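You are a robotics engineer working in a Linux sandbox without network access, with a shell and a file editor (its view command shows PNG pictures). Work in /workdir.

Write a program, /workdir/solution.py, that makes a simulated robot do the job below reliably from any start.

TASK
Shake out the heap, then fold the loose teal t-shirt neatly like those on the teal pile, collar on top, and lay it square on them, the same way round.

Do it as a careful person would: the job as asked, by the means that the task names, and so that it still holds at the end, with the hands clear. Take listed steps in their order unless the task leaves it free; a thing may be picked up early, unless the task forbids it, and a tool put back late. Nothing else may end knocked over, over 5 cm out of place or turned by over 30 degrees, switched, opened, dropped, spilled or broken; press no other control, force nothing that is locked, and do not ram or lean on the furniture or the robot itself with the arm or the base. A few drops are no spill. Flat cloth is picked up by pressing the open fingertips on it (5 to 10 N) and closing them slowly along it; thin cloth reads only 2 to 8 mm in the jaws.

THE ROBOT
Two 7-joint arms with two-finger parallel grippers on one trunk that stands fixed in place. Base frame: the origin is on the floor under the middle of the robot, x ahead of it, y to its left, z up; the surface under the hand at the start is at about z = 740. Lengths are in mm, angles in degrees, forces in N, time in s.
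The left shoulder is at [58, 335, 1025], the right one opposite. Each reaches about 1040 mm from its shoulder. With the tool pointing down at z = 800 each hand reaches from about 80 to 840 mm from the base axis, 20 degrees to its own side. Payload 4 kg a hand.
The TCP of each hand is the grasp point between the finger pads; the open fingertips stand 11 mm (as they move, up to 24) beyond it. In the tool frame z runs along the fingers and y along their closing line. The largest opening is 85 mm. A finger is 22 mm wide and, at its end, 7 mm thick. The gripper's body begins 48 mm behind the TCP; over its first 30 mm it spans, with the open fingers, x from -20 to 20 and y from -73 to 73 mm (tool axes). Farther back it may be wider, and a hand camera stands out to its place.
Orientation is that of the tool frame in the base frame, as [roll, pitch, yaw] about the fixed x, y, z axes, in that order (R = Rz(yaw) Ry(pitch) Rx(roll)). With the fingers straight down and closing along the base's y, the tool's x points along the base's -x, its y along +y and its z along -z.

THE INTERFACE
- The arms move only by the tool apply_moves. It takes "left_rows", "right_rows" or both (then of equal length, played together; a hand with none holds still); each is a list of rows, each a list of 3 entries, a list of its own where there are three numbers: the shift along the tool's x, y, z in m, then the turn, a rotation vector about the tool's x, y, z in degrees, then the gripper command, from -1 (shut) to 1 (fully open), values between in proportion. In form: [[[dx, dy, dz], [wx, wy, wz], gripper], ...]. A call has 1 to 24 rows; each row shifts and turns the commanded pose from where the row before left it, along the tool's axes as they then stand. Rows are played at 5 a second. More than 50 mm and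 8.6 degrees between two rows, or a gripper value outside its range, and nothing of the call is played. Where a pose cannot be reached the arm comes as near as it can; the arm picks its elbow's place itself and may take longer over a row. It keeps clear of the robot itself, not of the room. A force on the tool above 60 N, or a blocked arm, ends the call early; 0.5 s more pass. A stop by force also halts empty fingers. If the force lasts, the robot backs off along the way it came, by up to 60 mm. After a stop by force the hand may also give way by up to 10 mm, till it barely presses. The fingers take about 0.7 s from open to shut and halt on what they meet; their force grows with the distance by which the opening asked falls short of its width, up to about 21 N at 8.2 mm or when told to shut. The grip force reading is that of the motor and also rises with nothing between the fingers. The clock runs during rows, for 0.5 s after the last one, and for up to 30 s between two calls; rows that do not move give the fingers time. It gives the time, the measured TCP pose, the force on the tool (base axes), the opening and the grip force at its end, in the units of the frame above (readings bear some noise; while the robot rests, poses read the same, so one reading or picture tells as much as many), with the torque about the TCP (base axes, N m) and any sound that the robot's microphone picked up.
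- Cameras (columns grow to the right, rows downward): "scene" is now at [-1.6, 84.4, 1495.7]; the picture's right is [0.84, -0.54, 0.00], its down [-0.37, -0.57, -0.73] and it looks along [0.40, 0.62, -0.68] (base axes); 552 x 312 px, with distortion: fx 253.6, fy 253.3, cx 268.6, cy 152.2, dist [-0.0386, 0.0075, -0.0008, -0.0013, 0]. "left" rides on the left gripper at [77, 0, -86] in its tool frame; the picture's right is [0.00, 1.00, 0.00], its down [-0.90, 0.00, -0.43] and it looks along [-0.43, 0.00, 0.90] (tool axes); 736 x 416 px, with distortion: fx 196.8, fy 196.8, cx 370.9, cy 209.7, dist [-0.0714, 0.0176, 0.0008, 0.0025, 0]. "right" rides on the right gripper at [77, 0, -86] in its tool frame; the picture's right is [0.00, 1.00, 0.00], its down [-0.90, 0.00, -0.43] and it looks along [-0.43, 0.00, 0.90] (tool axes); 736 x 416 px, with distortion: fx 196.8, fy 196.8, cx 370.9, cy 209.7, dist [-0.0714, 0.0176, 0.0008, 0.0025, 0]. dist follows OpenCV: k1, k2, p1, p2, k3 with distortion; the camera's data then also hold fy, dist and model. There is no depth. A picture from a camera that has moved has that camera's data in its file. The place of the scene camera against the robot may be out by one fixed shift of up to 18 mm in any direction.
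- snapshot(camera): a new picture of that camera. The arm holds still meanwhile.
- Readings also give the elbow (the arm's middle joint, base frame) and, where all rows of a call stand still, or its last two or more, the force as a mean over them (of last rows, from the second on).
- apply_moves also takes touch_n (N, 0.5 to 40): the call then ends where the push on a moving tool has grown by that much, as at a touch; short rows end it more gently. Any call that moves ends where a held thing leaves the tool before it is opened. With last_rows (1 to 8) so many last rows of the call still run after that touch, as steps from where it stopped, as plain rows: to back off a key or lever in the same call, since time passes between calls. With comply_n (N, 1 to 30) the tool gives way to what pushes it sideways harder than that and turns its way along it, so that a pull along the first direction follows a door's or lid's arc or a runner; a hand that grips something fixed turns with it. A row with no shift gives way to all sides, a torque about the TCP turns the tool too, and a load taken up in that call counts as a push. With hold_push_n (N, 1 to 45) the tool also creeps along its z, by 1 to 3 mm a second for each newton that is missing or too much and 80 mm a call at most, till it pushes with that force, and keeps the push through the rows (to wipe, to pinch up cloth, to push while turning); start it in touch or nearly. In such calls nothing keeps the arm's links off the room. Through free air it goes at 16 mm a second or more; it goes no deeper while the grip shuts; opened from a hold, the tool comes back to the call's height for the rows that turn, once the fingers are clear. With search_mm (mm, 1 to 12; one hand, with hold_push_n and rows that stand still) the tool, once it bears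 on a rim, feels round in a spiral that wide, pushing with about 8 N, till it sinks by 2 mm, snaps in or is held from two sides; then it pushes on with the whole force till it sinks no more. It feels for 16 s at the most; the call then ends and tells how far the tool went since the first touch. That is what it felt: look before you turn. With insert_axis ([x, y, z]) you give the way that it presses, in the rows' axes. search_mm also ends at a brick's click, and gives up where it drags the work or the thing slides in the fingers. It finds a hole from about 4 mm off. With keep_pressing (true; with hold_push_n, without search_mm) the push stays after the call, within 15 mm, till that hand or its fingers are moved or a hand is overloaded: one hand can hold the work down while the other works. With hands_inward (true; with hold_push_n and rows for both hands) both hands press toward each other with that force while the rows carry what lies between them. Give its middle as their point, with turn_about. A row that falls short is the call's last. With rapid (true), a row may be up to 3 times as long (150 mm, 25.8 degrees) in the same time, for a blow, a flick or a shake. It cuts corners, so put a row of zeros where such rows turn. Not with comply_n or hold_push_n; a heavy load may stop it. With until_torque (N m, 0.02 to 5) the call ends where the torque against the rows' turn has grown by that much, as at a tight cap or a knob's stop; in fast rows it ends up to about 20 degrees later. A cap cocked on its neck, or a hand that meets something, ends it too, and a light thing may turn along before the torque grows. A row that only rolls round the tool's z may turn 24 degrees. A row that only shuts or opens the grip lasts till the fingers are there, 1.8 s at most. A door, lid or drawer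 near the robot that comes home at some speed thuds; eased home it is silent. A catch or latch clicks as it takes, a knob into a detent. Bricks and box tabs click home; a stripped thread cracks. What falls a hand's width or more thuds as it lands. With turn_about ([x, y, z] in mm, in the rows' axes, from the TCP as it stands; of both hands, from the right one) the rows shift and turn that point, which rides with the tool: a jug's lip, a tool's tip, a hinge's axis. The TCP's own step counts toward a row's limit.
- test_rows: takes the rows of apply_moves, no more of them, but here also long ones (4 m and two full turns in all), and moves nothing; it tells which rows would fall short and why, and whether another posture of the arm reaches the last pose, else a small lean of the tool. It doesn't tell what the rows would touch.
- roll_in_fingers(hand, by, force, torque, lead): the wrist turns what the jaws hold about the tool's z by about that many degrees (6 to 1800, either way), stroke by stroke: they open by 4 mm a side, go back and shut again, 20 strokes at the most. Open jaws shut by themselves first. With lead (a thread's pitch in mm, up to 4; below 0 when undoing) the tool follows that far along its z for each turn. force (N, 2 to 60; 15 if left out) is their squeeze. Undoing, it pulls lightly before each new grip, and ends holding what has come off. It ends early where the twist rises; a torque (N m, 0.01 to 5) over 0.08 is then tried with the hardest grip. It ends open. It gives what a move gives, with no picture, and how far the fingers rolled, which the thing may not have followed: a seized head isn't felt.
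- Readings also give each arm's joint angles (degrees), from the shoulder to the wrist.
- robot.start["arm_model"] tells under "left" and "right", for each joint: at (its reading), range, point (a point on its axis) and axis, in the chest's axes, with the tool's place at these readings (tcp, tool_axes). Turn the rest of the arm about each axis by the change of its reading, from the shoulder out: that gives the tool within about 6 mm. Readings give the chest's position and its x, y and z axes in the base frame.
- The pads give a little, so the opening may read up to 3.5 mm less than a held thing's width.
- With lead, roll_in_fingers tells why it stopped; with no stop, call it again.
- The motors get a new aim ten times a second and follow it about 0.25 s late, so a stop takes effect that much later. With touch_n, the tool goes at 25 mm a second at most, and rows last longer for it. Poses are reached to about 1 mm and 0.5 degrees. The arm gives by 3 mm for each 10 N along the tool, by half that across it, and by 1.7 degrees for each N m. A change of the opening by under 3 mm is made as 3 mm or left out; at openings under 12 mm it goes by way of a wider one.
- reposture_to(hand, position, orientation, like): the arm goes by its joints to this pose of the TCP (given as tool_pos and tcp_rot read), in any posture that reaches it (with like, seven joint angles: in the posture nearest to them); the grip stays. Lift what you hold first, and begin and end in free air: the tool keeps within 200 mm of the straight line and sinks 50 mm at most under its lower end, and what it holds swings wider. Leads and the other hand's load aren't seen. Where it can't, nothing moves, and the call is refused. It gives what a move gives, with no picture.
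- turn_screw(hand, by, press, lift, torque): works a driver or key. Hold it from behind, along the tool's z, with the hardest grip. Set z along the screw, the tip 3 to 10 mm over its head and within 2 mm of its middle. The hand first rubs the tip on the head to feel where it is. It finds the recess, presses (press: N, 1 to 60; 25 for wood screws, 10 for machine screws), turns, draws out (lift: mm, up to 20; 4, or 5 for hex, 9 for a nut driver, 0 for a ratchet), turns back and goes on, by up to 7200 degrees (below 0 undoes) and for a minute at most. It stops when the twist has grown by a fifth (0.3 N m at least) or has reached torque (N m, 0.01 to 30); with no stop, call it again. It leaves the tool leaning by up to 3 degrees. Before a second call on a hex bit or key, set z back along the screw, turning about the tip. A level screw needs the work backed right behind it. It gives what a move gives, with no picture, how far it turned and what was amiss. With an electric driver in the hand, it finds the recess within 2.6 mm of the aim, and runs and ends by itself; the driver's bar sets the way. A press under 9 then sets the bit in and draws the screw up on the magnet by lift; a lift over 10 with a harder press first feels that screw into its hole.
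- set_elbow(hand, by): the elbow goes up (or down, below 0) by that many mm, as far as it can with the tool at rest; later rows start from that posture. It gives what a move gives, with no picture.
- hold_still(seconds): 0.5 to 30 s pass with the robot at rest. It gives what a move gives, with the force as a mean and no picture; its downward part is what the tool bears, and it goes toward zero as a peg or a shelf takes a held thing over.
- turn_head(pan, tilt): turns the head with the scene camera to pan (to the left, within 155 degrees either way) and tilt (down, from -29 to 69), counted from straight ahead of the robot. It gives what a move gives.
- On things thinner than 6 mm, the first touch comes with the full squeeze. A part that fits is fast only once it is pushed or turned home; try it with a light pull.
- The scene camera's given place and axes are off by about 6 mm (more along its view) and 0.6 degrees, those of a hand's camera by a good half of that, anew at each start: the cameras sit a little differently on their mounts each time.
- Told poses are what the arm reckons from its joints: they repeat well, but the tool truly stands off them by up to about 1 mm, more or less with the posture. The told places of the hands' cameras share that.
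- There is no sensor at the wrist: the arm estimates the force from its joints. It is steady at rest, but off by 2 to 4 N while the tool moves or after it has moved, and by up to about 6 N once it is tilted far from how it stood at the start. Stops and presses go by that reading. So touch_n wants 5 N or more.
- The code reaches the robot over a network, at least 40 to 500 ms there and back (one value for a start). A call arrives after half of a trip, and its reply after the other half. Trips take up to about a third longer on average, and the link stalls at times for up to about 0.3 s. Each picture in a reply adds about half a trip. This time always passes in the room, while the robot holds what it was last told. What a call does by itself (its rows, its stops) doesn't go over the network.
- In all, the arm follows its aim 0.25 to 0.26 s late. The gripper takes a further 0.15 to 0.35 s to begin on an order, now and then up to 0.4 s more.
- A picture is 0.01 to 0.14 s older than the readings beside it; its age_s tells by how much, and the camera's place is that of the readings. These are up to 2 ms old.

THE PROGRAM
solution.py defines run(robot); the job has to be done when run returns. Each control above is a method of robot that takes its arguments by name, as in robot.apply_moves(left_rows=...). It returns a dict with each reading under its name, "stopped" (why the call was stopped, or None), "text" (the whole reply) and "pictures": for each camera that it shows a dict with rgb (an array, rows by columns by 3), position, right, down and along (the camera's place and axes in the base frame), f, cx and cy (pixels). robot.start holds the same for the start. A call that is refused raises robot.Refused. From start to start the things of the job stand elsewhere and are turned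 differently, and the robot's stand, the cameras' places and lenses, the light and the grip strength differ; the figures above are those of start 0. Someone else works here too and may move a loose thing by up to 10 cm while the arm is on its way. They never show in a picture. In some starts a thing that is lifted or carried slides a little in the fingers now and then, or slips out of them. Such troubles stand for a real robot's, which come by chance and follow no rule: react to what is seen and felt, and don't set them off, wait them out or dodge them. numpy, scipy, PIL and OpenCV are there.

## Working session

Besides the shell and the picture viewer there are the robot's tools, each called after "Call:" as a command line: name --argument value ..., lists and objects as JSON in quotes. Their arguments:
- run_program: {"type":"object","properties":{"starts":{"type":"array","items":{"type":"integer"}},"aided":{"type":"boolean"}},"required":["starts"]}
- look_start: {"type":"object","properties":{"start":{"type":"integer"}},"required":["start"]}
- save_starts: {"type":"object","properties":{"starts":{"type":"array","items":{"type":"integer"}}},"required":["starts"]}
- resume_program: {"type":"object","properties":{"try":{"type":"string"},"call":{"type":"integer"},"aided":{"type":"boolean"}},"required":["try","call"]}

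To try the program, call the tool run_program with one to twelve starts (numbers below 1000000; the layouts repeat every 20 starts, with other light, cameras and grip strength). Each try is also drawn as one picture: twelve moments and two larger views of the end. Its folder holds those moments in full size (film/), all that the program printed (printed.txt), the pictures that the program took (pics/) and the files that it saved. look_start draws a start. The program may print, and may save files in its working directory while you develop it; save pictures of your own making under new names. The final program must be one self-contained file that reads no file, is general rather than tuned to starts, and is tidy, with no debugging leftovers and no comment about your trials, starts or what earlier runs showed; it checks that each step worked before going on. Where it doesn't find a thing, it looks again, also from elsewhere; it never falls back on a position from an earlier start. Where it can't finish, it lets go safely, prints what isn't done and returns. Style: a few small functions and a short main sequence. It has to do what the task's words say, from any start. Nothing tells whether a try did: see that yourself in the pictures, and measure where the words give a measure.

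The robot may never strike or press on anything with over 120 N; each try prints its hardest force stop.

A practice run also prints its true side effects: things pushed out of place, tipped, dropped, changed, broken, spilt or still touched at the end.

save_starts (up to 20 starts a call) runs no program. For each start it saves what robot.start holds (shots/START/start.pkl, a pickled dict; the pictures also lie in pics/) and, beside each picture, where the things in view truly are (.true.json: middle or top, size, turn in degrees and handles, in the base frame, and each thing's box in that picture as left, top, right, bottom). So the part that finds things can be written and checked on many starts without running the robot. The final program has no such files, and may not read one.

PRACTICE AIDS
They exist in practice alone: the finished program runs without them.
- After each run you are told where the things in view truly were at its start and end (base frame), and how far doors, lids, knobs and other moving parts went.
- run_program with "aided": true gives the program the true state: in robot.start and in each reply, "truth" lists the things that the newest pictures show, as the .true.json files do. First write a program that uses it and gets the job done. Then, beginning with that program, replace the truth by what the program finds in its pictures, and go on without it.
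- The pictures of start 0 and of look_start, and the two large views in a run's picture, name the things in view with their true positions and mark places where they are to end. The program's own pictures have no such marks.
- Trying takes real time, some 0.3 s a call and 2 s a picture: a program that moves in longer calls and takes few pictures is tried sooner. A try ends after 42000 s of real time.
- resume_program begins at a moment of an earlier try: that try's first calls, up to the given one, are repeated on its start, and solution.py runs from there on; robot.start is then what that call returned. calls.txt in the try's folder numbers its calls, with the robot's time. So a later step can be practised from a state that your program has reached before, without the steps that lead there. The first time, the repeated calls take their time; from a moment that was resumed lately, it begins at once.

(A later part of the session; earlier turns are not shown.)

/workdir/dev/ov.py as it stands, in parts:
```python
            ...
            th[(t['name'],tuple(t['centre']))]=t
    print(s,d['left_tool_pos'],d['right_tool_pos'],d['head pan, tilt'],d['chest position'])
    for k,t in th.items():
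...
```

View /workdir/dev/ov0.jpg

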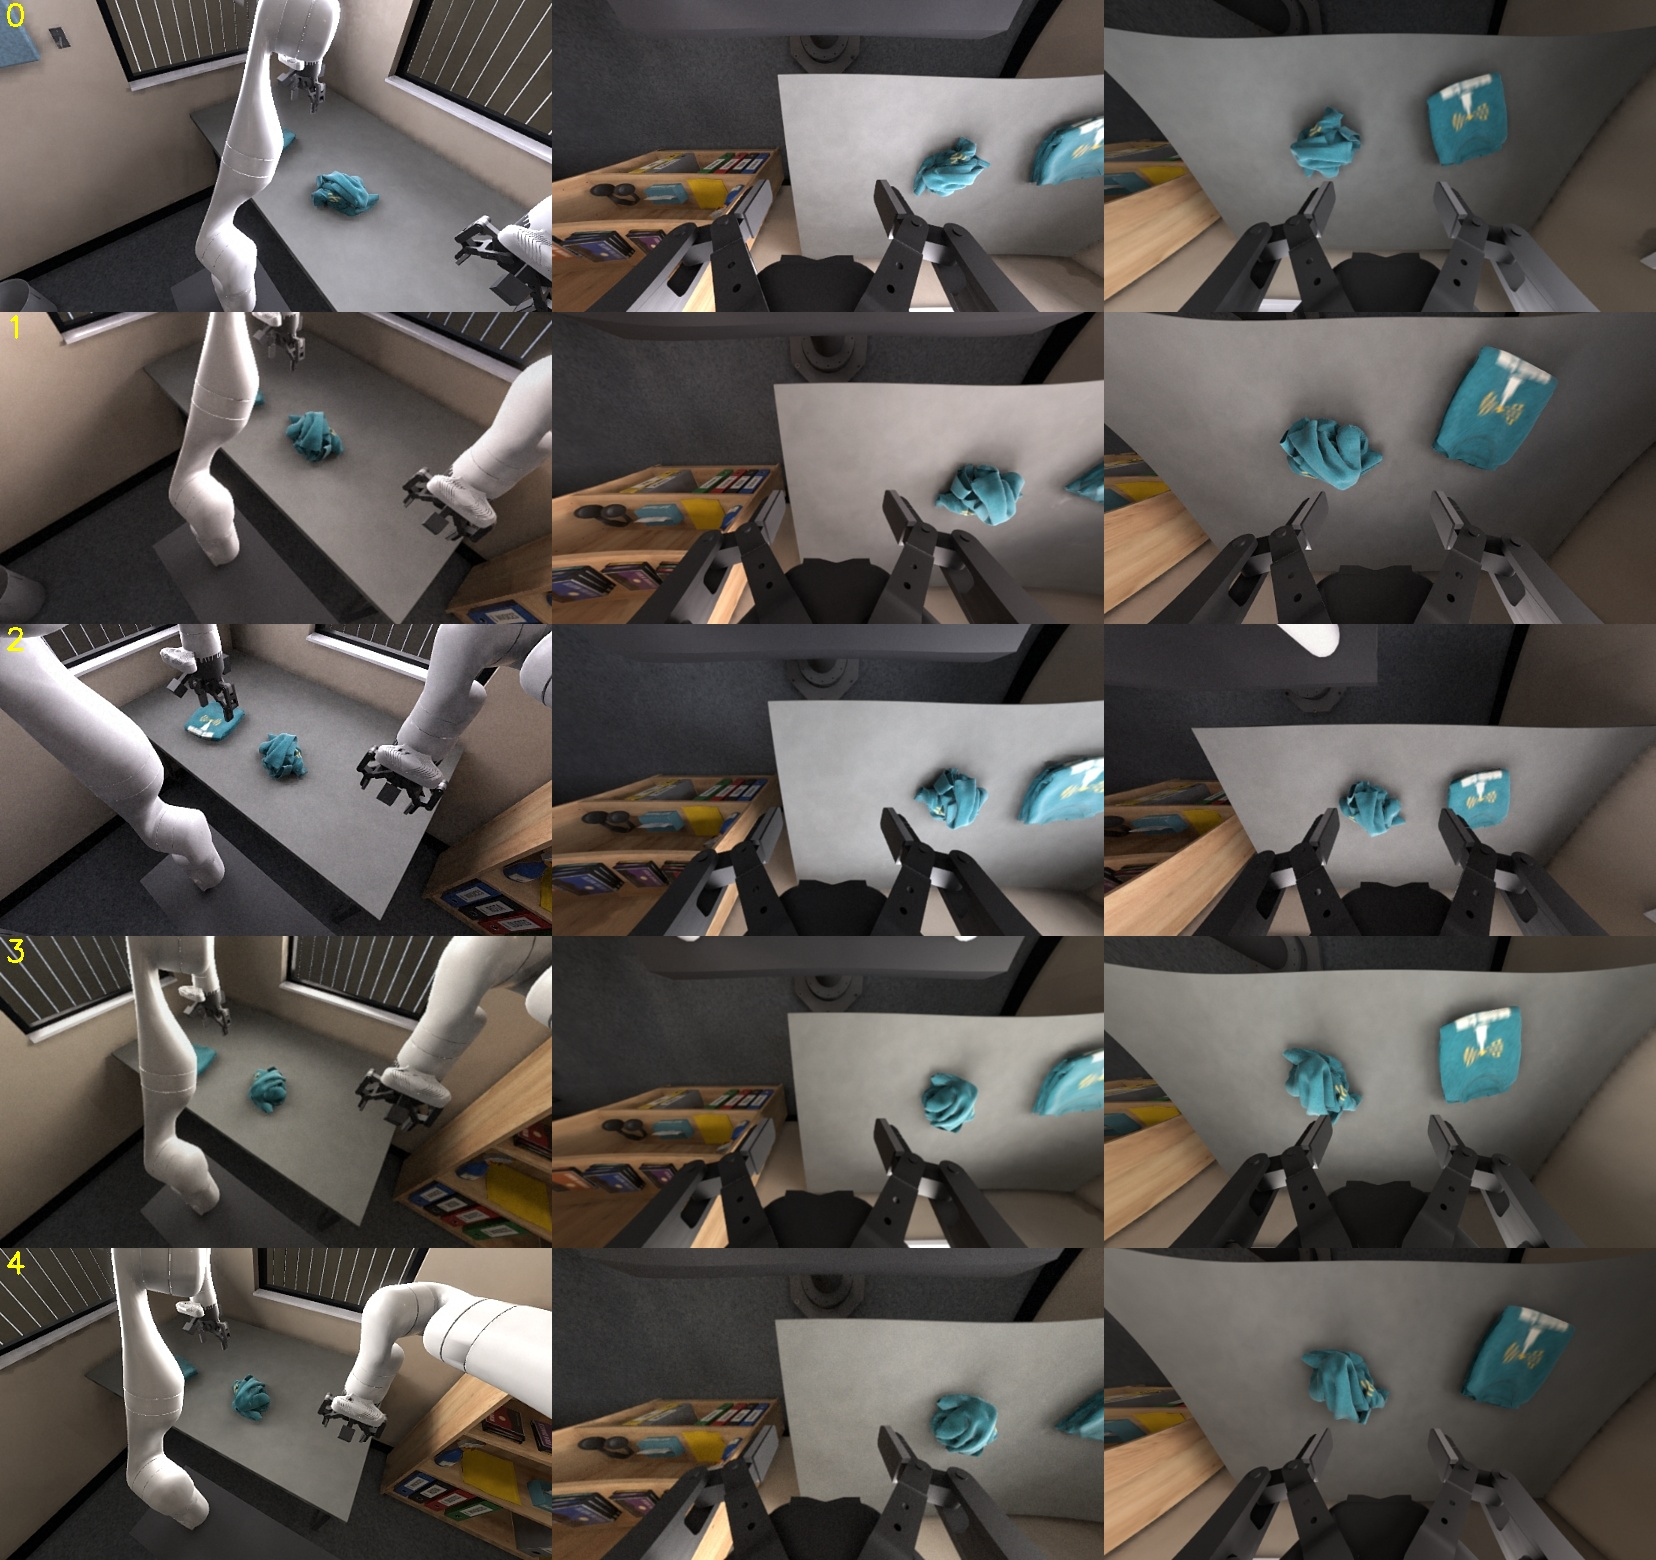

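View /workdir/dev/ov1.jpg

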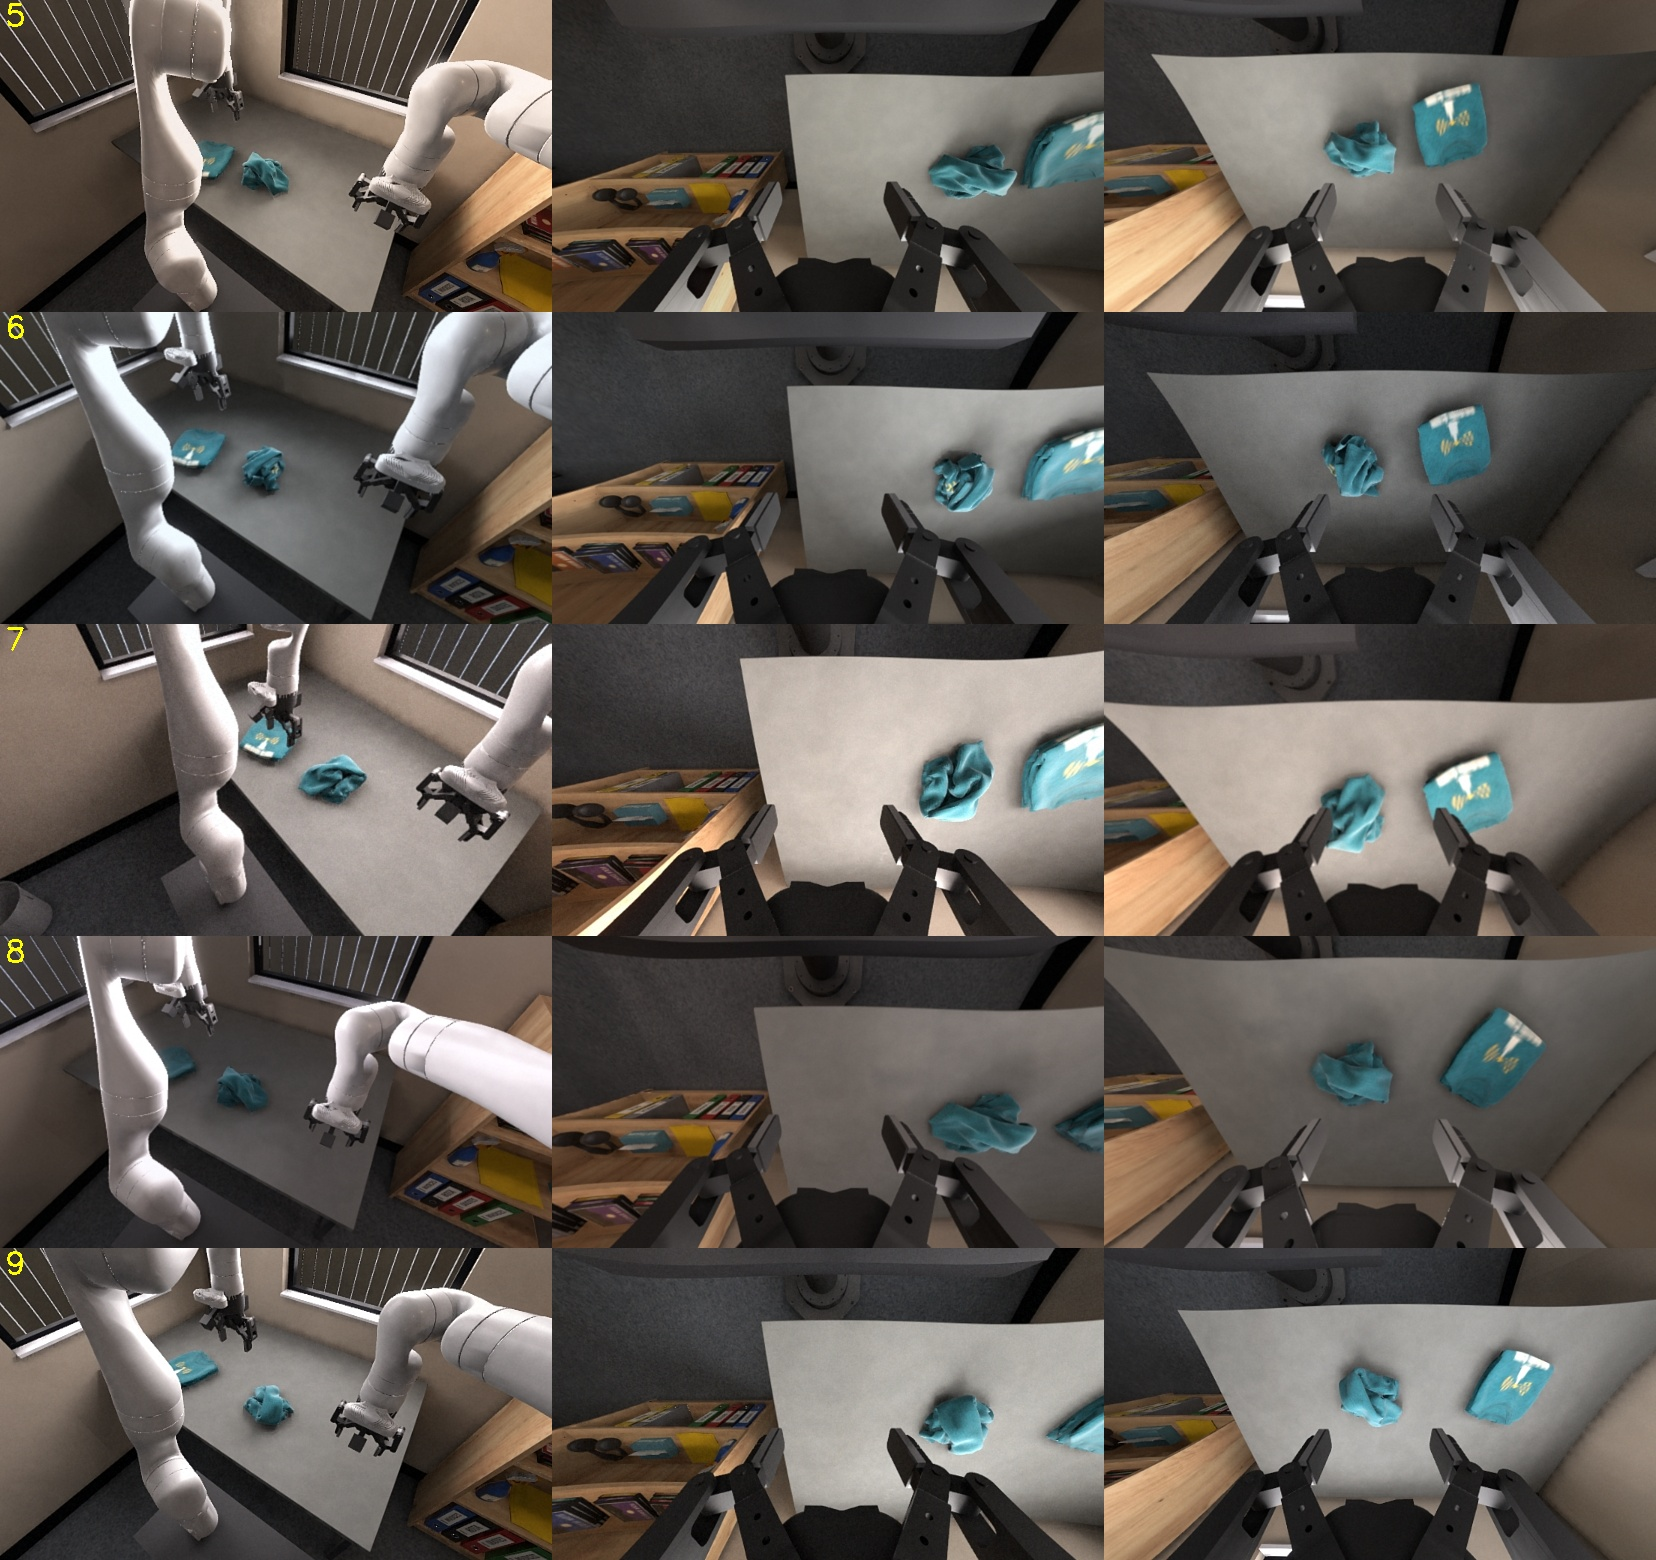

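View /workdir/dev/ov2.jpg

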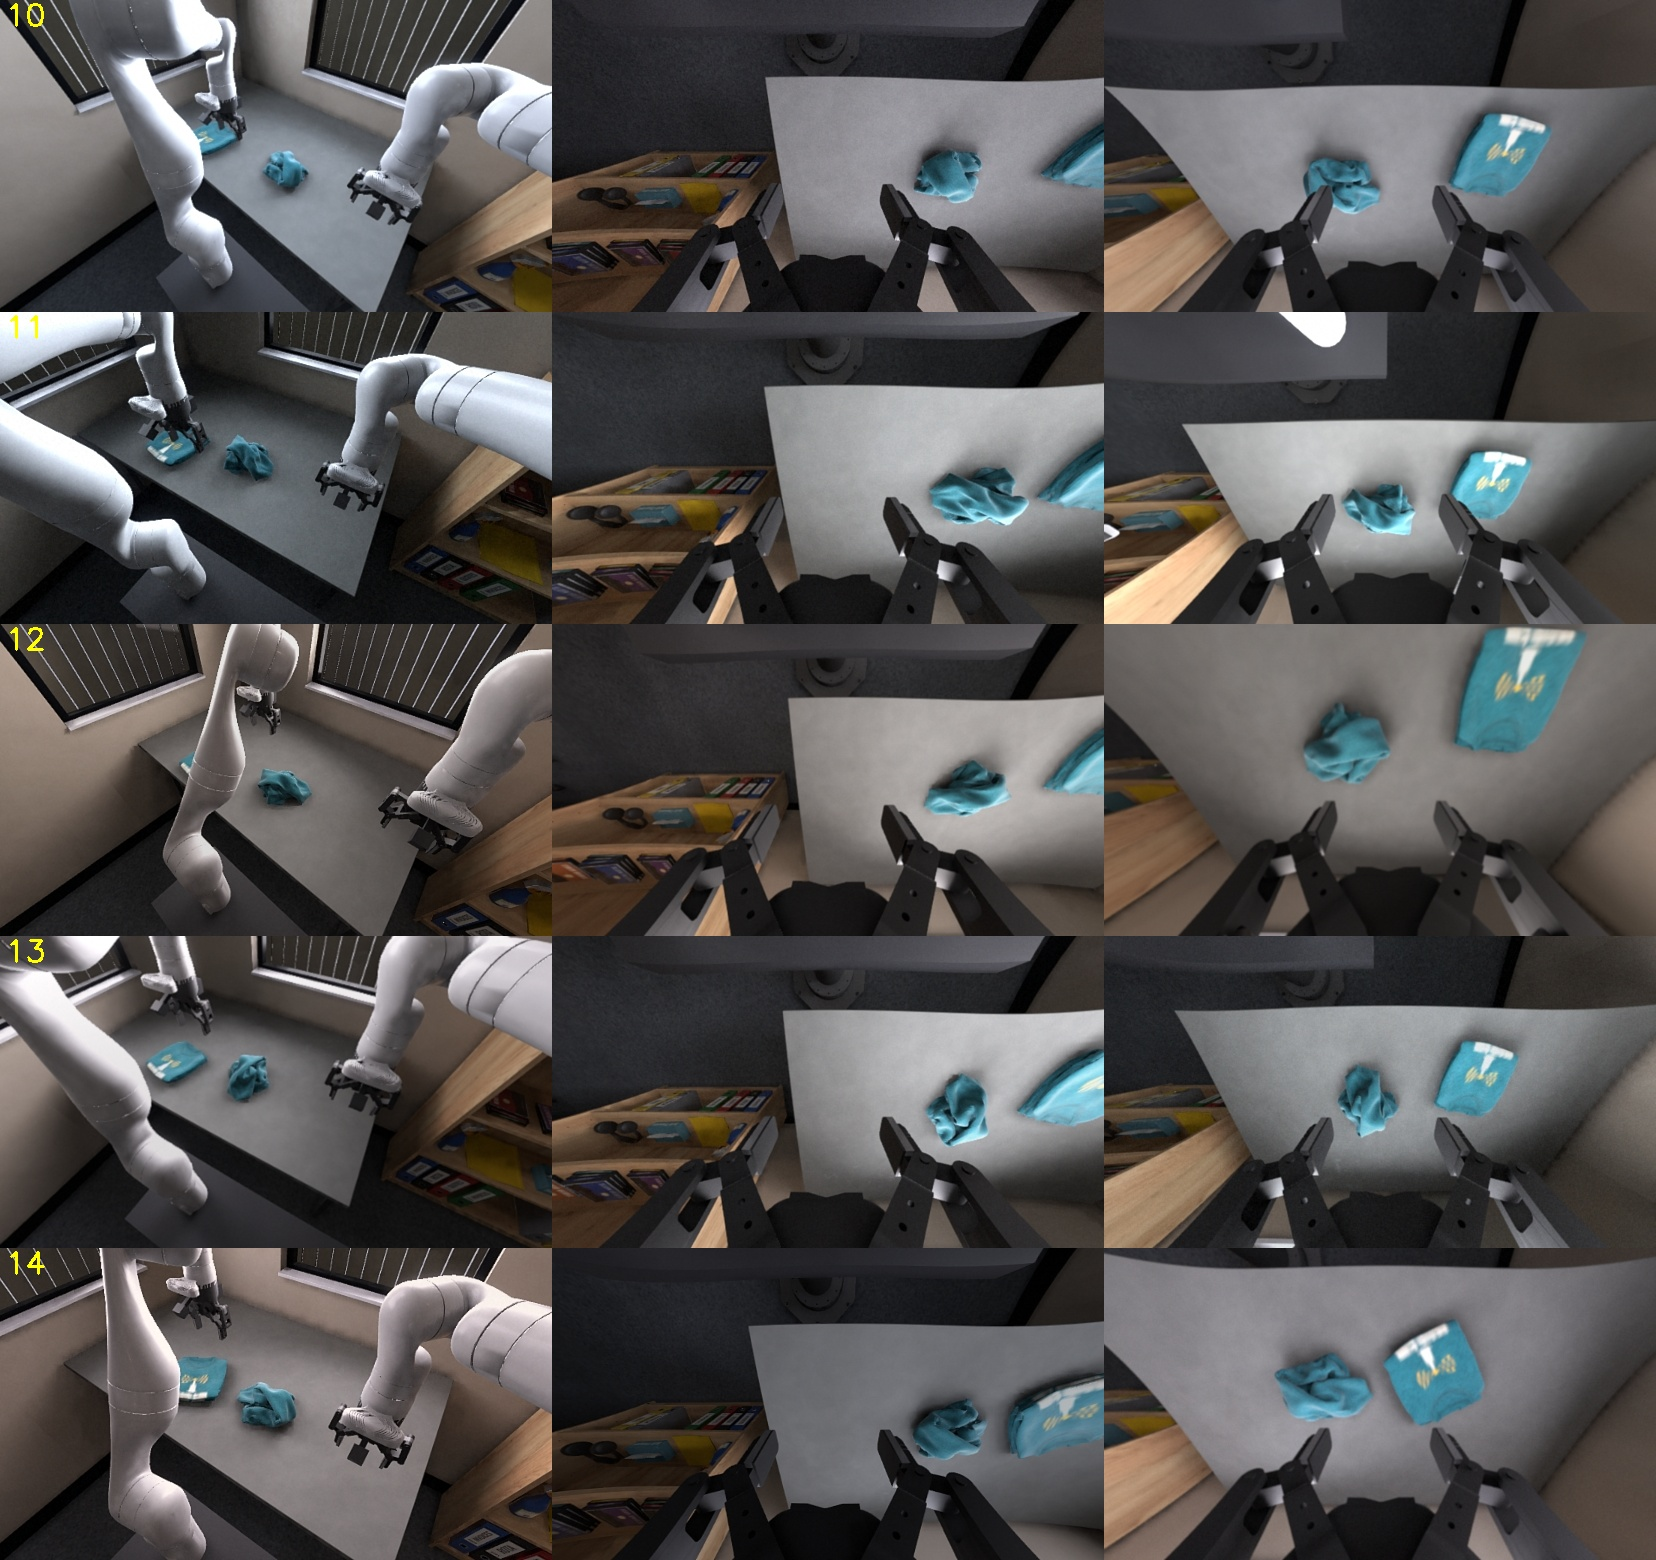

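View /workdir/dev/ov3.jpg

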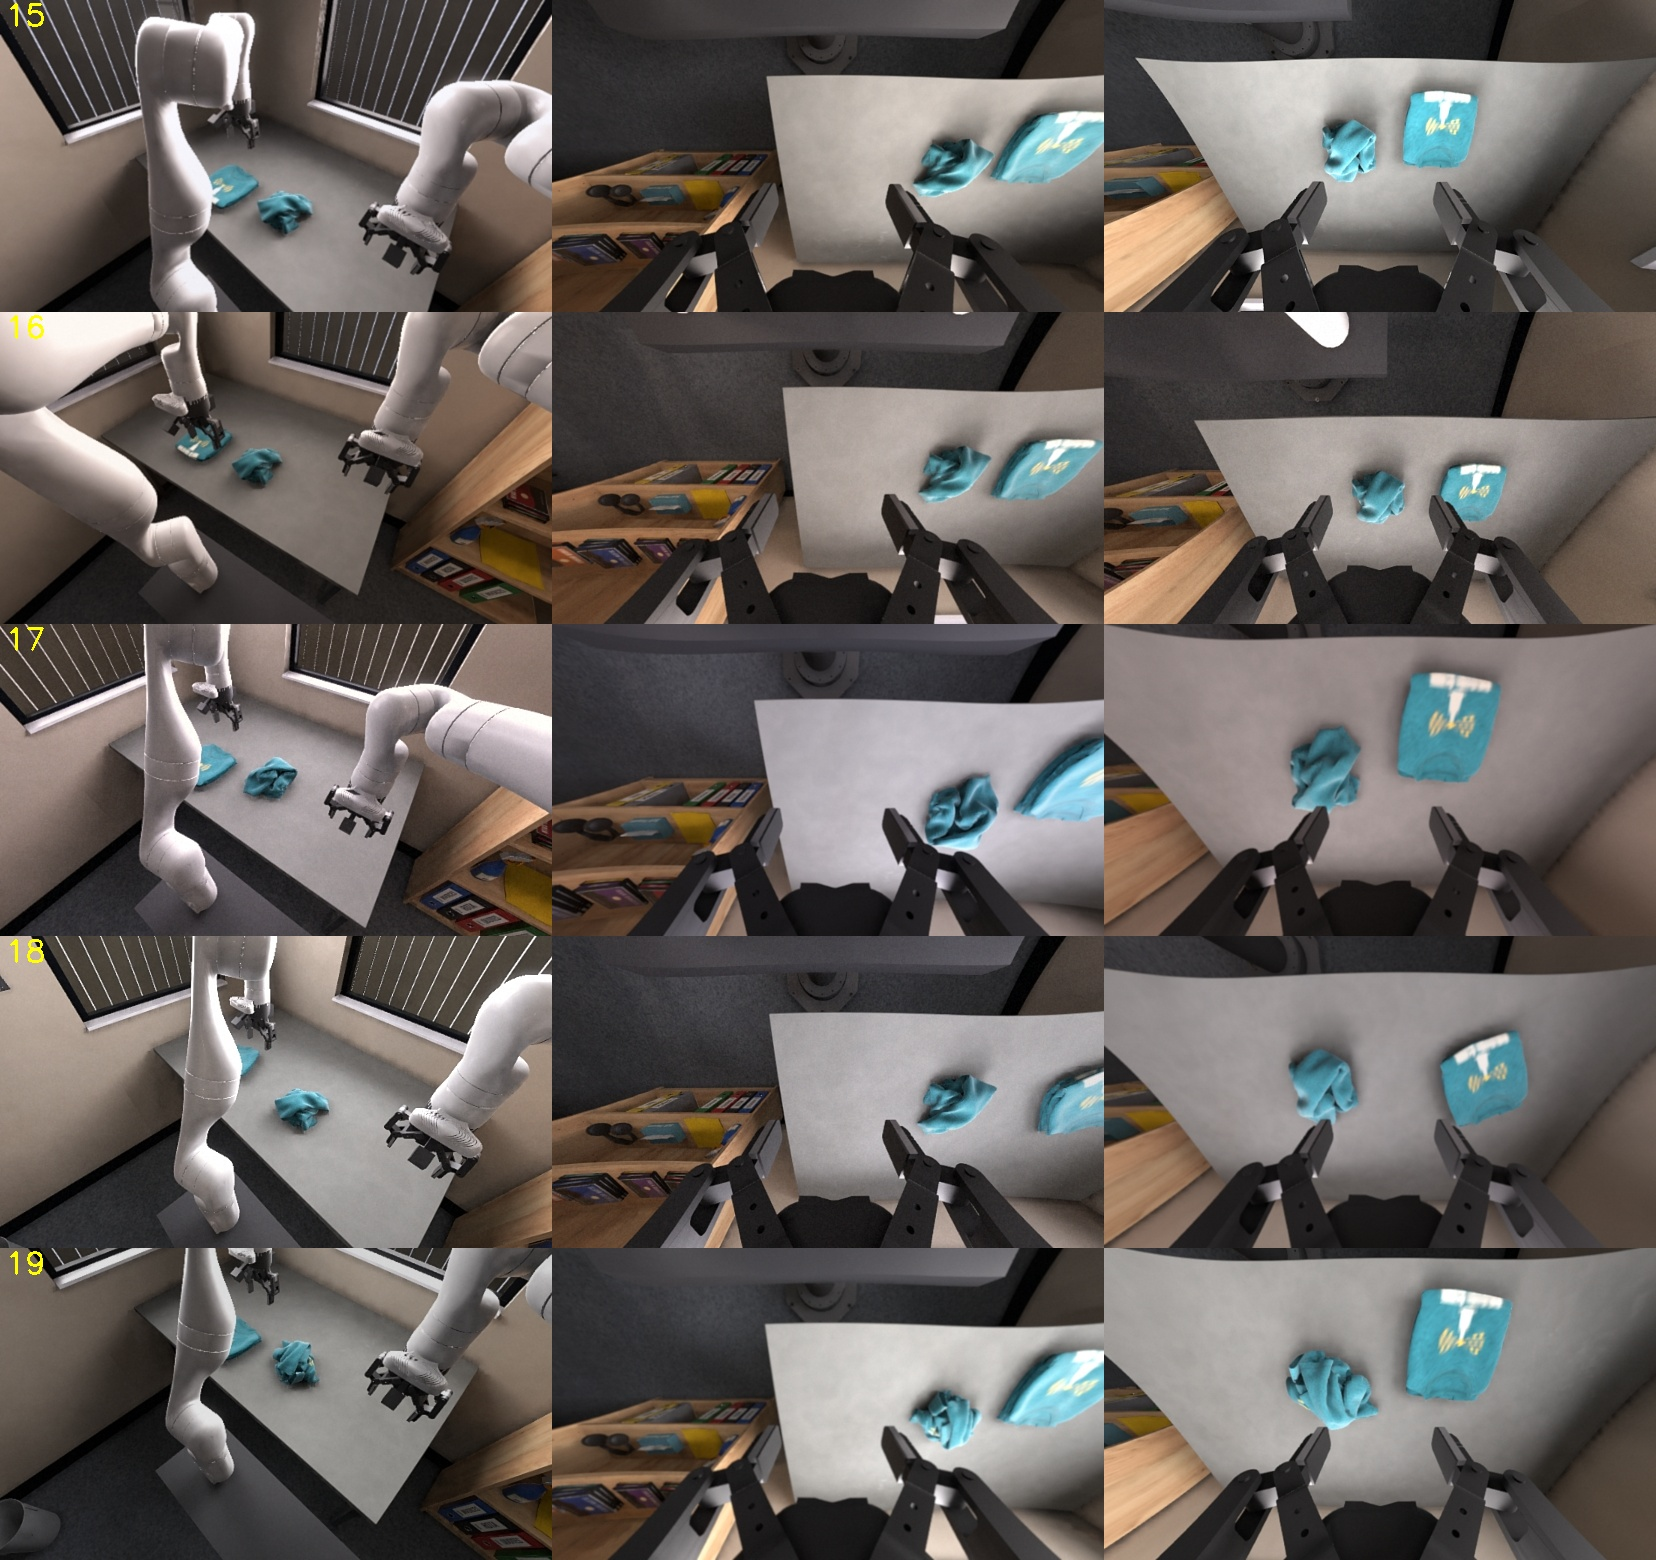

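```bash
cd /workdir; cat > dev/geo.py <<'E'
import numpy as np, cv2, json, pickle
def load(path):
    p=json.load(open(path.replace('.png','.json')))
    p['rgb']=cv2.imread(path)[:,:,::-1].copy()
    return p
def project(p,P):
    P=np.asarray(P,float)-np.array(p['position'])
    z=P@np.array(p['along']); x=P@np.array(p['right'])/z; y=P@np.array(p['down'])/z
    k1,k2,p1,p2,k3=p['dist']; r2=x*x+y*y; g=1+k1*r2+k2*r2*r2+k3*r2**3
    u=x*g+2*p1*x*y+p2*(r2+2*x*x); v=y*g+p1*(r2+2*y*y)+2*p2*x*y
    out=np.stack([u*p['f']+p['cx'],v*p['fy']+p['cy']],-1)
    out[z<=1]=-1000
    return out
def rays(p,uv):
    K=np.array([[p['f'],0,p['cx']],[0,p['fy'],p['cy']],[0,0,1]])
    n=cv2.undistortPointsIter(np.asarray(uv,float).reshape(-1,1,2),K,np.array(p['dist'],float),None,None,(3,50,1e-9)).reshape(-1,2)
    return n[:,:1]*np.array(p['right'])+n[:,1:]*np.array(p['down'])+np.array(p['along'])
def onplane(p,uv,z):
    r=rays(p,uv); o=np.array(p['position'])
    return o+r*((z-o[2])/r[:,2])[:,None]
def top(p,z=740,x0=100,x1=1100,y0=-400,y1=1300,s=2):
    X,Y=np.meshgrid(np.arange(x1,x0,-s),np.arange(y1,y0,-s),indexing='ij')
    uv=project(p,np.stack([X,Y,np.full(X.shape,z)],-1)).astype(np.float32)
    return cv2.remap(p['rgb'],uv[...,0],uv[...,1],cv2.INTER_CUBIC)
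def grid(im,x0=100,x1=1100,y0=-400,y1=1300,s=2,step=100):
    im=im.copy()
    for x in range(int(np.ceil(x0/step))*step,x1,step):
        r=int((x1-x)/s); cv2.line(im,(0,r),(12,r),(255,255,0),1); cv2.putText(im,str(x),(14,r+4),0,.35,(255,255,0),1)
        for y in range(int(np.ceil(y0/step))*step,y1,step): cv2.circle(im,(int((y1-y)/s),r),1,(255,0,0),-1)
    for y in range(int(np.ceil(y0/step))*step,y1,step):
        c=int((y1-y)/s); cv2.putText(im,str(y),(c-10,10),0,.35,(255,255,0),1)
    return im
E
cd dev; python3 -c "
from geo import *
a=[]
for s,c in [(2,'left'),(2,'scene'),(7,'right'),(15,'scene')]:
    d=pickle.load(open(f'../shots/{s}/start.pkl','rb'))
    a.append(grid(top(d['pictures'][c],s=2.5),s=2.5))
cv2.imwrite('t.jpg',np.vstack([np.hstack(a[:2]),np.hstack(a[2:])])[:,:,::-1])
for s in range(20):
    d=pickle.load(open(f'../shots/{s}/start.pkl','rb'))
    print(s,[(p['rgb'].shape[:2],p['f'],np.round(p['dist'][:2],3).tolist()) for p in d['pictures'].values()], d['pictures']['scene']['position'])
"
```

```text
0 [((312, 552), 253.6, [-0.039, 0.008]), ((416, 736), 196.8, [-0.071, 0.018]), ((416, 736), 196.8, [-0.071, 0.018])] [  -1.6   84.4 1495.7]
1 [((312, 552), 265.0, [-0.039, 0.008]), ((416, 736), 196.8, [-0.071, 0.018]), ((416, 736), 196.8, [-0.071, 0.018])] [-5.000e-01  6.560e+01  1.476e+03]
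2 [((312, 552), 244.2, [-0.039, 0.008]), ((416, 736), 196.8, [-0.071, 0.018]), ((416, 736), 196.8, [-0.071, 0.018])] [  11.3   57.8 1479.2]
3 [((312, 552), 214.4, [-0.039, 0.008]), ((416, 736), 196.8, [-0.071, 0.018]), ((416, 736), 196.8, [-0.071, 0.018])] [  20.    54.8 1485.5]
4 [((312, 552), 213.2, [-0.039, 0.008]), ((416, 736), 196.8, [-0.071, 0.018]), ((416, 736), 196.8, [-0.071, 0.018])] [  24.3   45.5 1483.5]
5 [((312, 552), 218.5, [-0.039, 0.008]), ((416, 736), 196.8, [-0.071, 0.018]), ((416, 736), 196.8, [-0.071, 0.018])] [  26.4   58.1 1496.2]
6 [((312, 552), 237.5, [-0.039, 0.008]), ((416, 736), 196.8, [-0.071, 0.018]), ((416, 736), 196.8, [-0.071, 0.018])] [  22.6   53.2 1487.1]
7 [((312, 552), 258.7, [-0.039, 0.008]), ((416, 736), 196.8, [-0.071, 0.018]), ((416, 736), 196.8, [-0.071, 0.018])] [  -1.6   75.  1484. ]
8 [((312, 552), 234.3, [-0.039, 0.008]), ((416, 736), 196.8, [-0.071, 0.018]), ((416, 736), 196.8, [-0.071, 0.018])] [  26.9   44.8 1486.2]
9 [((312, 552), 233.9, [-0.039, 0.008]), ((416, 736), 196.8, [-0.071, 0.018]), ((416, 736), 196.8, [-0.071, 0.018])] [  21.7   54.  1486.7]
10 [((312, 552), 206.5, [-0.039, 0.008]), ((416, 736), 196.8, [-0.071, 0.018]), ((416, 736), 196.8, [-0.071, 0.018])] [  18.6   64.7 1493. ]
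11 [((312, 552), 228.9, [-0.039, 0.008]), ((416, 736), 196.8, [-0.071, 0.018]), ((416, 736), 196.8, [-0.071, 0.018])] [  24.3   48.6 1485.7]
12 [((312, 552), 217.2, [-0.039, 0.008]), ((416, 736), 196.8, [-0.071, 0.018]), ((416, 736), 196.8, [-0.071, 0.018])] [  16.9   63.6 1489.7]
13 [((312, 552), 221.8, [-0.039, 0.008]), ((416, 736), 196.8, [-0.071, 0.018]), ((416, 736), 196.8, [-0.071, 0.018])] [  23.8   44.  1482.2]
14 [((312, 552), 275.1, [-0.039, 0.008]), ((416, 736), 196.8, [-0.071, 0.018]), ((416, 736), 196.8, [-0.071, 0.018])] [  22.3   53.  1486.7]
15 [((312, 552), 229.2, [-0.039, 0.008]), ((416, 736), 196.8, [-0.071, 0.018]), ((416, 736), 196.8, [-0.071, 0.018])] [  22.2   71.5 1506.3]
16 [((312, 552), 216.5, [-0.039, 0.008]), ((416, 736), 196.8, [-0.071, 0.018]), ((416, 736), 196.8, [-0.071, 0.018])] [  23.8   50.2 1486.3]
17 [((312, 552), 226.0, [-0.039, 0.008]), ((416, 736), 196.8, [-0.071, 0.018]), ((416, 736), 196.8, [-0.071, 0.018])] [  20.7   56.  1487.3]
18 [((312, 552), 233.4, [-0.039, 0.008]), ((416, 736), 196.8, [-0.071, 0.018]), ((416, 736), 196.8, [-0.071, 0.018])] [  10.4   70.7 1490.2]
19 [((312, 552), 243.1, [-0.039, 0.008]), ((416, 736), 196.8, [-0.071, 0.018]), ((416, 736), 196.8, [-0.071, 0.018])] [   2.6   59.1 1473.1]
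```

View /workdir/dev/t.jpg

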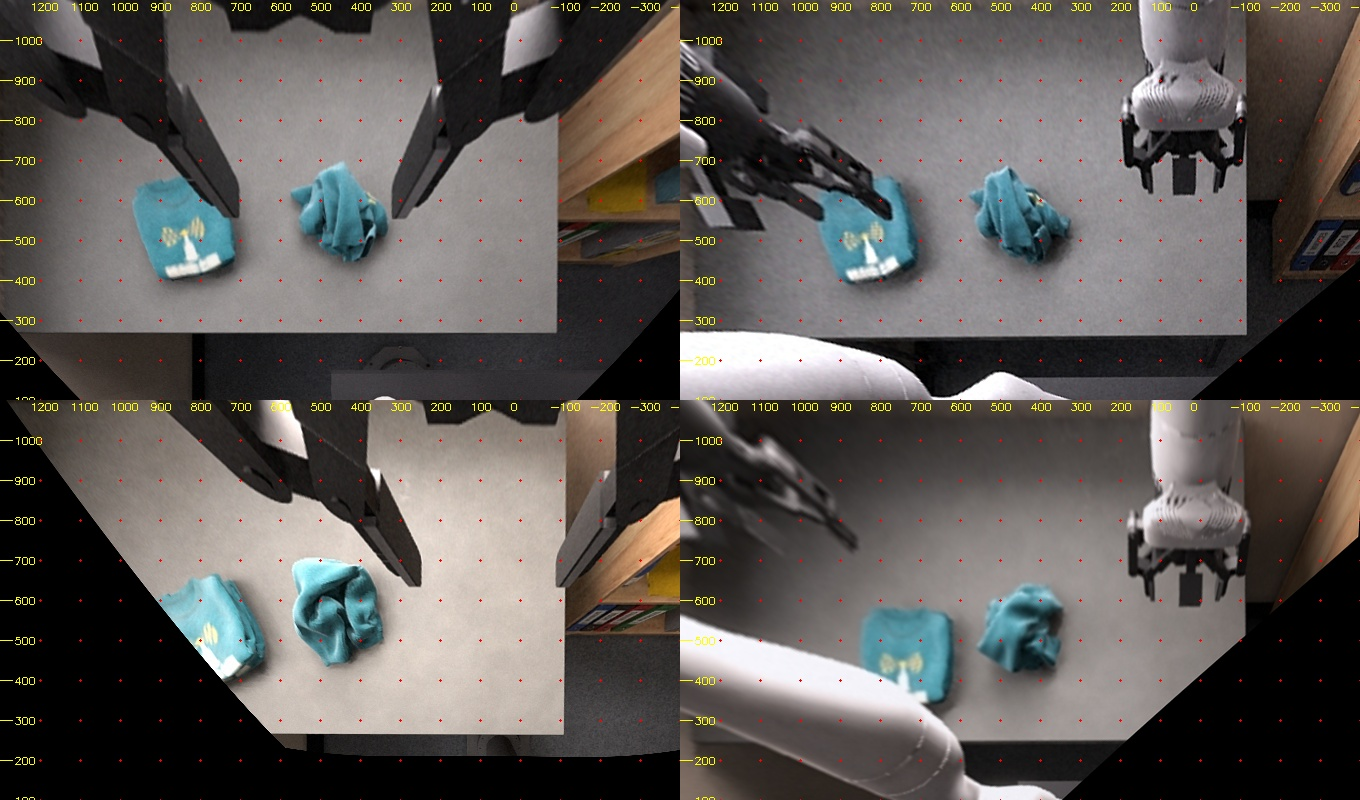

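```bash
cd /workdir; cat > solution.py <<'E'
import time, os, pickle
import numpy as np, cv2
from scipy.spatial.transform import Rotation as Rot, Slerp

DOWN = Rot.from_euler('xyz', [180, 0, 180], degrees=True)
def tool(yaw=0, lean=0, toward=0):
    a = np.radians(toward)
    return Rot.from_rotvec(np.radians(lean) * np.array([np.sin(a), -np.cos(a), 0])) * Rot.from_euler('z', yaw, degrees=True) * DOWN

class Rig:
    def __init__(s, robot):
        s.robot = robot; s.last = robot.start
        s.grip = {h: (1.0 if s.last[h + '_grip_width'] > 40 else -1.0) for h in ('left', 'right')}
        s.t0 = time.time()
    def pose(s, h):
        return np.array(s.last[h + '_tool_pos'], float), Rot.from_euler('xyz', s.last[h + '_tcp_rot'], degrees=True)
    def call(s, name, **kw):
        t = time.time()
        r = getattr(s.robot, name)(**kw)
        if 'left_tool_pos' in r: s.last = r
        print(name, 'real %.1f' % (time.time() - t), 't', r.get('time'), 'L', r.get('left_tool_pos'), r.get('left_wrist_force'), r.get('left_grip_width'), 'R', r.get('right_tool_pos'), r.get('right_wrist_force'), r.get('right_grip_width'), r.get('stopped'), list(r.get('pictures', {})), flush=True)
        return r
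    def play(s, tracks, **kw):
        rows = {}
        for h, tr in tracks.items():
            p, R = s.pose(h); rows[h] = []
            for q, Q, g in tr:
                rows[h].append([(R.inv().apply(q - p) / 1000).tolist(), (R.inv() * Q).as_rotvec(degrees=True).tolist(), float(g)])
                p, R = q, Q
            s.grip[h] = tr[-1][2]
        n = len(next(iter(rows.values())))
        for i in range(0, n, 24):
            r = s.call('apply_moves', **{h + '_rows': v[i:i + 24] for h, v in rows.items()}, **kw)
            if r['stopped']: break
        return r
    def move(s, step=48, n=1, opts={}, **goals):
        ends = {}
        for h, (q, Q, g) in goals.items():
            p, R = s.pose(h)
            q = p if q is None else np.array(q, float); Q = R if Q is None else Q
            ends[h] = p, R, q, Q, s.grip[h] if g is None else g
            n = max(n, int(np.ceil(np.linalg.norm(q - p) / step)), int(np.ceil(np.degrees((R.inv() * Q).magnitude()) / 8.4)))
        tracks = {h: [(p + (q - p) * f, R * Rot.from_rotvec((R.inv() * Q).as_rotvec() * f), g) for f in np.arange(1, n + 1) / n] for h, (p, R, q, Q, g) in ends.items()}
        return s.play(tracks, **opts)

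def run(robot):
    print(os.getcwd(), os.listdir('.'))
    g = Rig(robot)
    r = g.move(left=([551, 436, 900], tool(), 1), right=([400, -100, 1050], tool(), 1))
    print(r['text'])
    r = g.move(left=([551, 436, 775], tool(), 1))
    r = g.move(left=(None, None, -1), n=5)
    r = g.move(left=([551, 400, 1000], tool(), -1))
    r = g.call('turn_head', pan=20, tilt=40)
    r = g.move(left=([520, 200, 1300], tool(0, 40, 0), -1))
    print(r['text'])
    r = g.call('snapshot', camera='scene')
    print(r['text'], r.keys())
    r = g.call('snapshot', camera='right')
    r = g.call('hold_still', seconds=2)
    r = g.call('snapshot', camera='scene')
E
```

```text
(no output)
```

Call:
run_program --starts '[0]' --aided true

```text
start 0: the program ran to its end; ended at 17 s after 10 calls; force stops 0; side effects: club tee is still touched; picture: runs/003_start0/film.png
truly, at the start (base frame, mm): teal t-shirt middle [551.0, 436.0, 770.0], its own corners (two of the hem, then the upper outer ends) [[631.0, 429.0, 742.0], [557.0, 466.0, 745.0], [549.0, 522.0, 741.0], [621.0, 358.0, 741.0]], the middle of its top edge [451.0, 444.0, 749.0], 17% lying open; folded teal t-shirt middle [480.0, 846.0, 771.0], turned -68.0 degrees; folded teal t-shirt middle [488.0, 856.0, 750.0], turned -71.0 degrees
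truly, at the end (base frame, mm): teal t-shirt middle [550.0, 203.0, 1241.0], its own corners (two of the hem, then the upper outer ends) [[618.0, 217.0, 1201.0], [559.0, 224.0, 1248.0], [579.0, 262.0, 1197.0], [624.0, 172.0, 1092.0]], the middle of its top edge [501.0, 222.0, 1136.0], 11% lying open
: [3.9, 35.3, 26.1, 88.3, -16.8, 60.4, -153.6]
left_elbow: [305.0, 318.9, 1366.9]
right_tool_pos: [399.2, -100.9, 1049.9]
right_tcp_rot: [179.8, 0.0, -180.0]
right_wrist_force: [1.0, 0.9, -0.4]
right_torque: [-0.07, 0.24, 0.11]
right_grip_width: 85.2
right_grasp_force: 0.1
right_joint angles: [34.3, 14.2, 0.7, 89.4, -0.3, 76.4, 146.5]
right_elbow: [147.9, -276.0, 1432.9]
left joints allow a turn about the tool's z of: [360.0, -60.0]
right joints allow a turn about the tool's z of: [360.0, -30.0]
chest position: [-0.2, 0.0, 1024.8]
chest axes: [[1.0, 0.0, 0.0], [0.0, 1.0, 0.0], [0.0, 0.0, 1.0]]
head pan, tilt: [57.2, 42.9]
apply_moves real 21.9 t 3.1 L [551.7, 436.2, 777.3] [0.2, 0.6, 2.3] 85.2 R [399.2, -100.4, 1050.1] [1.3, 2.6, 0.0] 85.2 None []
apply_moves real 191.6 t 6.8 L [553.2, 434.8, 781.2] [-0.2, -1.2, 11.9] 21.2 R [399.1, -100.5, 1050.2] [1.3, 2.6, 0.0] 85.2 None []
apply_moves real 131.0 t 9.0 L [550.6, 400.8, 994.2] [-0.1, 0.0, -1.4] 17.6 R [399.3, -100.4, 1050.1] [2.8, 0.0, -2.0] 85.2 None []
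turn_head real 74.9 t 10.6 L [550.6, 400.7, 994.1] [-0.2, 0.2, -1.3] 17.6 R [399.3, -100.4, 1050.1] [2.8, -0.1, -1.9] 85.2 None []
apply_moves real 161.1 t 13.7 L [520.1, 198.9, 1300.6] [1.2, -0.3, -1.0] 17.6 R [399.3, -100.3, 1049.9] [2.3, 0.5, 0.6] 85.2 None []
time: 13.7
left_tool_pos: [520.1, 198.9, 1300.6]
left_tcp_rot: [179.8, 40.0, -180.0]
left_wrist_force: [1.2, -0.3, -1.0]
left_torque: [0.01, -0.01, -0.26]
left_grip_width: 17.6
left_grasp_force: 17.6
left_joint angles: [100.4, 25.1, 120.4, 75.5, -31.4, 76.4, -169.3]
left_elbow: [42.0, 147.0, 1404.1]
right_tool_pos: [399.3, -100.3, 1049.9]
right_tcp_rot: [180.0, 0.0, -180.0]
right_wrist_force: [2.3, 0.5, 0.6]
right_torque: [0.0, 0.39, -0.08]
right_grip_width: 85.2
right_grasp_force: 0.1
right_joint angles: [34.4, 14.3, 0.7, 89.2, -0.2, 76.5, 146.3]
right_elbow: [149.2, -275.8, 1432.9]
left joints allow a turn about the tool's z of: [360.0, -20.0]
chest position: [-0.2, 0.0, 1024.8]
chest axes: [[1.0, 0.0001, 0.0], [-0.0001, 1.0, 0.0], [0.0, 0.0, 1.0]]
head pan, tilt: [20.0, 39.9]
snapshot real 11.6 t None L None None None R None None None None ['scene']
taken dict_keys(['stopped', 'text', 'taken', 'truth', 'pictures'])
snapshot real 14.0 t None L None None None R None None None None ['right']
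hold_still real 132.4 t 16.9 L [520.5, 198.9, 1299.8] [0.8, -0.1, -0.4] 17.6 R [399.4, -100.3, 1050.1] [2.4, 0.5, 0.6] 85.2 None []
snapshot real 10.8 t None L None None None R None None None None ['scene']
```

```bash
cd /workdir; ls -R runs/003_start0 | head -50; head -5 runs/003_start0/printed.txt | cut -c1-300; cat runs/003_start0/calls.txt | cut -c1-200; python3 -c "import mujoco; print(mujoco.__version__)"; lscpu | head -20
```

```text
runs/003_start0:
calls.txt
film
film.png
pics
printed.txt
solution.py

runs/003_start0/film:
00_0s.png
01_0s.png
02_7s.png
03_7s.png
04_14s.png
05_14s.png
06_14s.png
07_14s.png
08_17s.png
09_17s.png
10_17s.png
11_17s.png

runs/003_start0/pics:
000_left.json
000_left.png
000_right.json
000_right.png
000_scene.json
000_scene.png
009_scene.json
009_scene.png
010_right.json
010_right.png
012_scene.json
012_scene.png
/workdir/runs/003_start0 ['.link', 'solution.py', 'printed.txt', 'pics']
apply_moves real 5.9 t 1.8 L [551.0, 435.7, 899.8] [0.1, 0.4, 0.9] 85.2 R [399.2, -100.9, 1049.9] [1.0, 0.9, -0.4] 85.2 None []
time: 1.8
left_tool_pos: [551.0, 435.7, 899.8]
left_tcp_rot: [179.9, -0.1, 180.0]
1 1.8 s apply_moves
2 3.1 s apply_moves
3 6.8 s apply_moves
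4 9.0 s apply_moves
5 10.6 s turn_head
6 13.7 s apply_moves
7 13.9 s snapshot
8 14.2 s snapshot
9 16.9 s hold_still
10 17.1 s snapshot
3.10.0bash: lscpu: command not found
```

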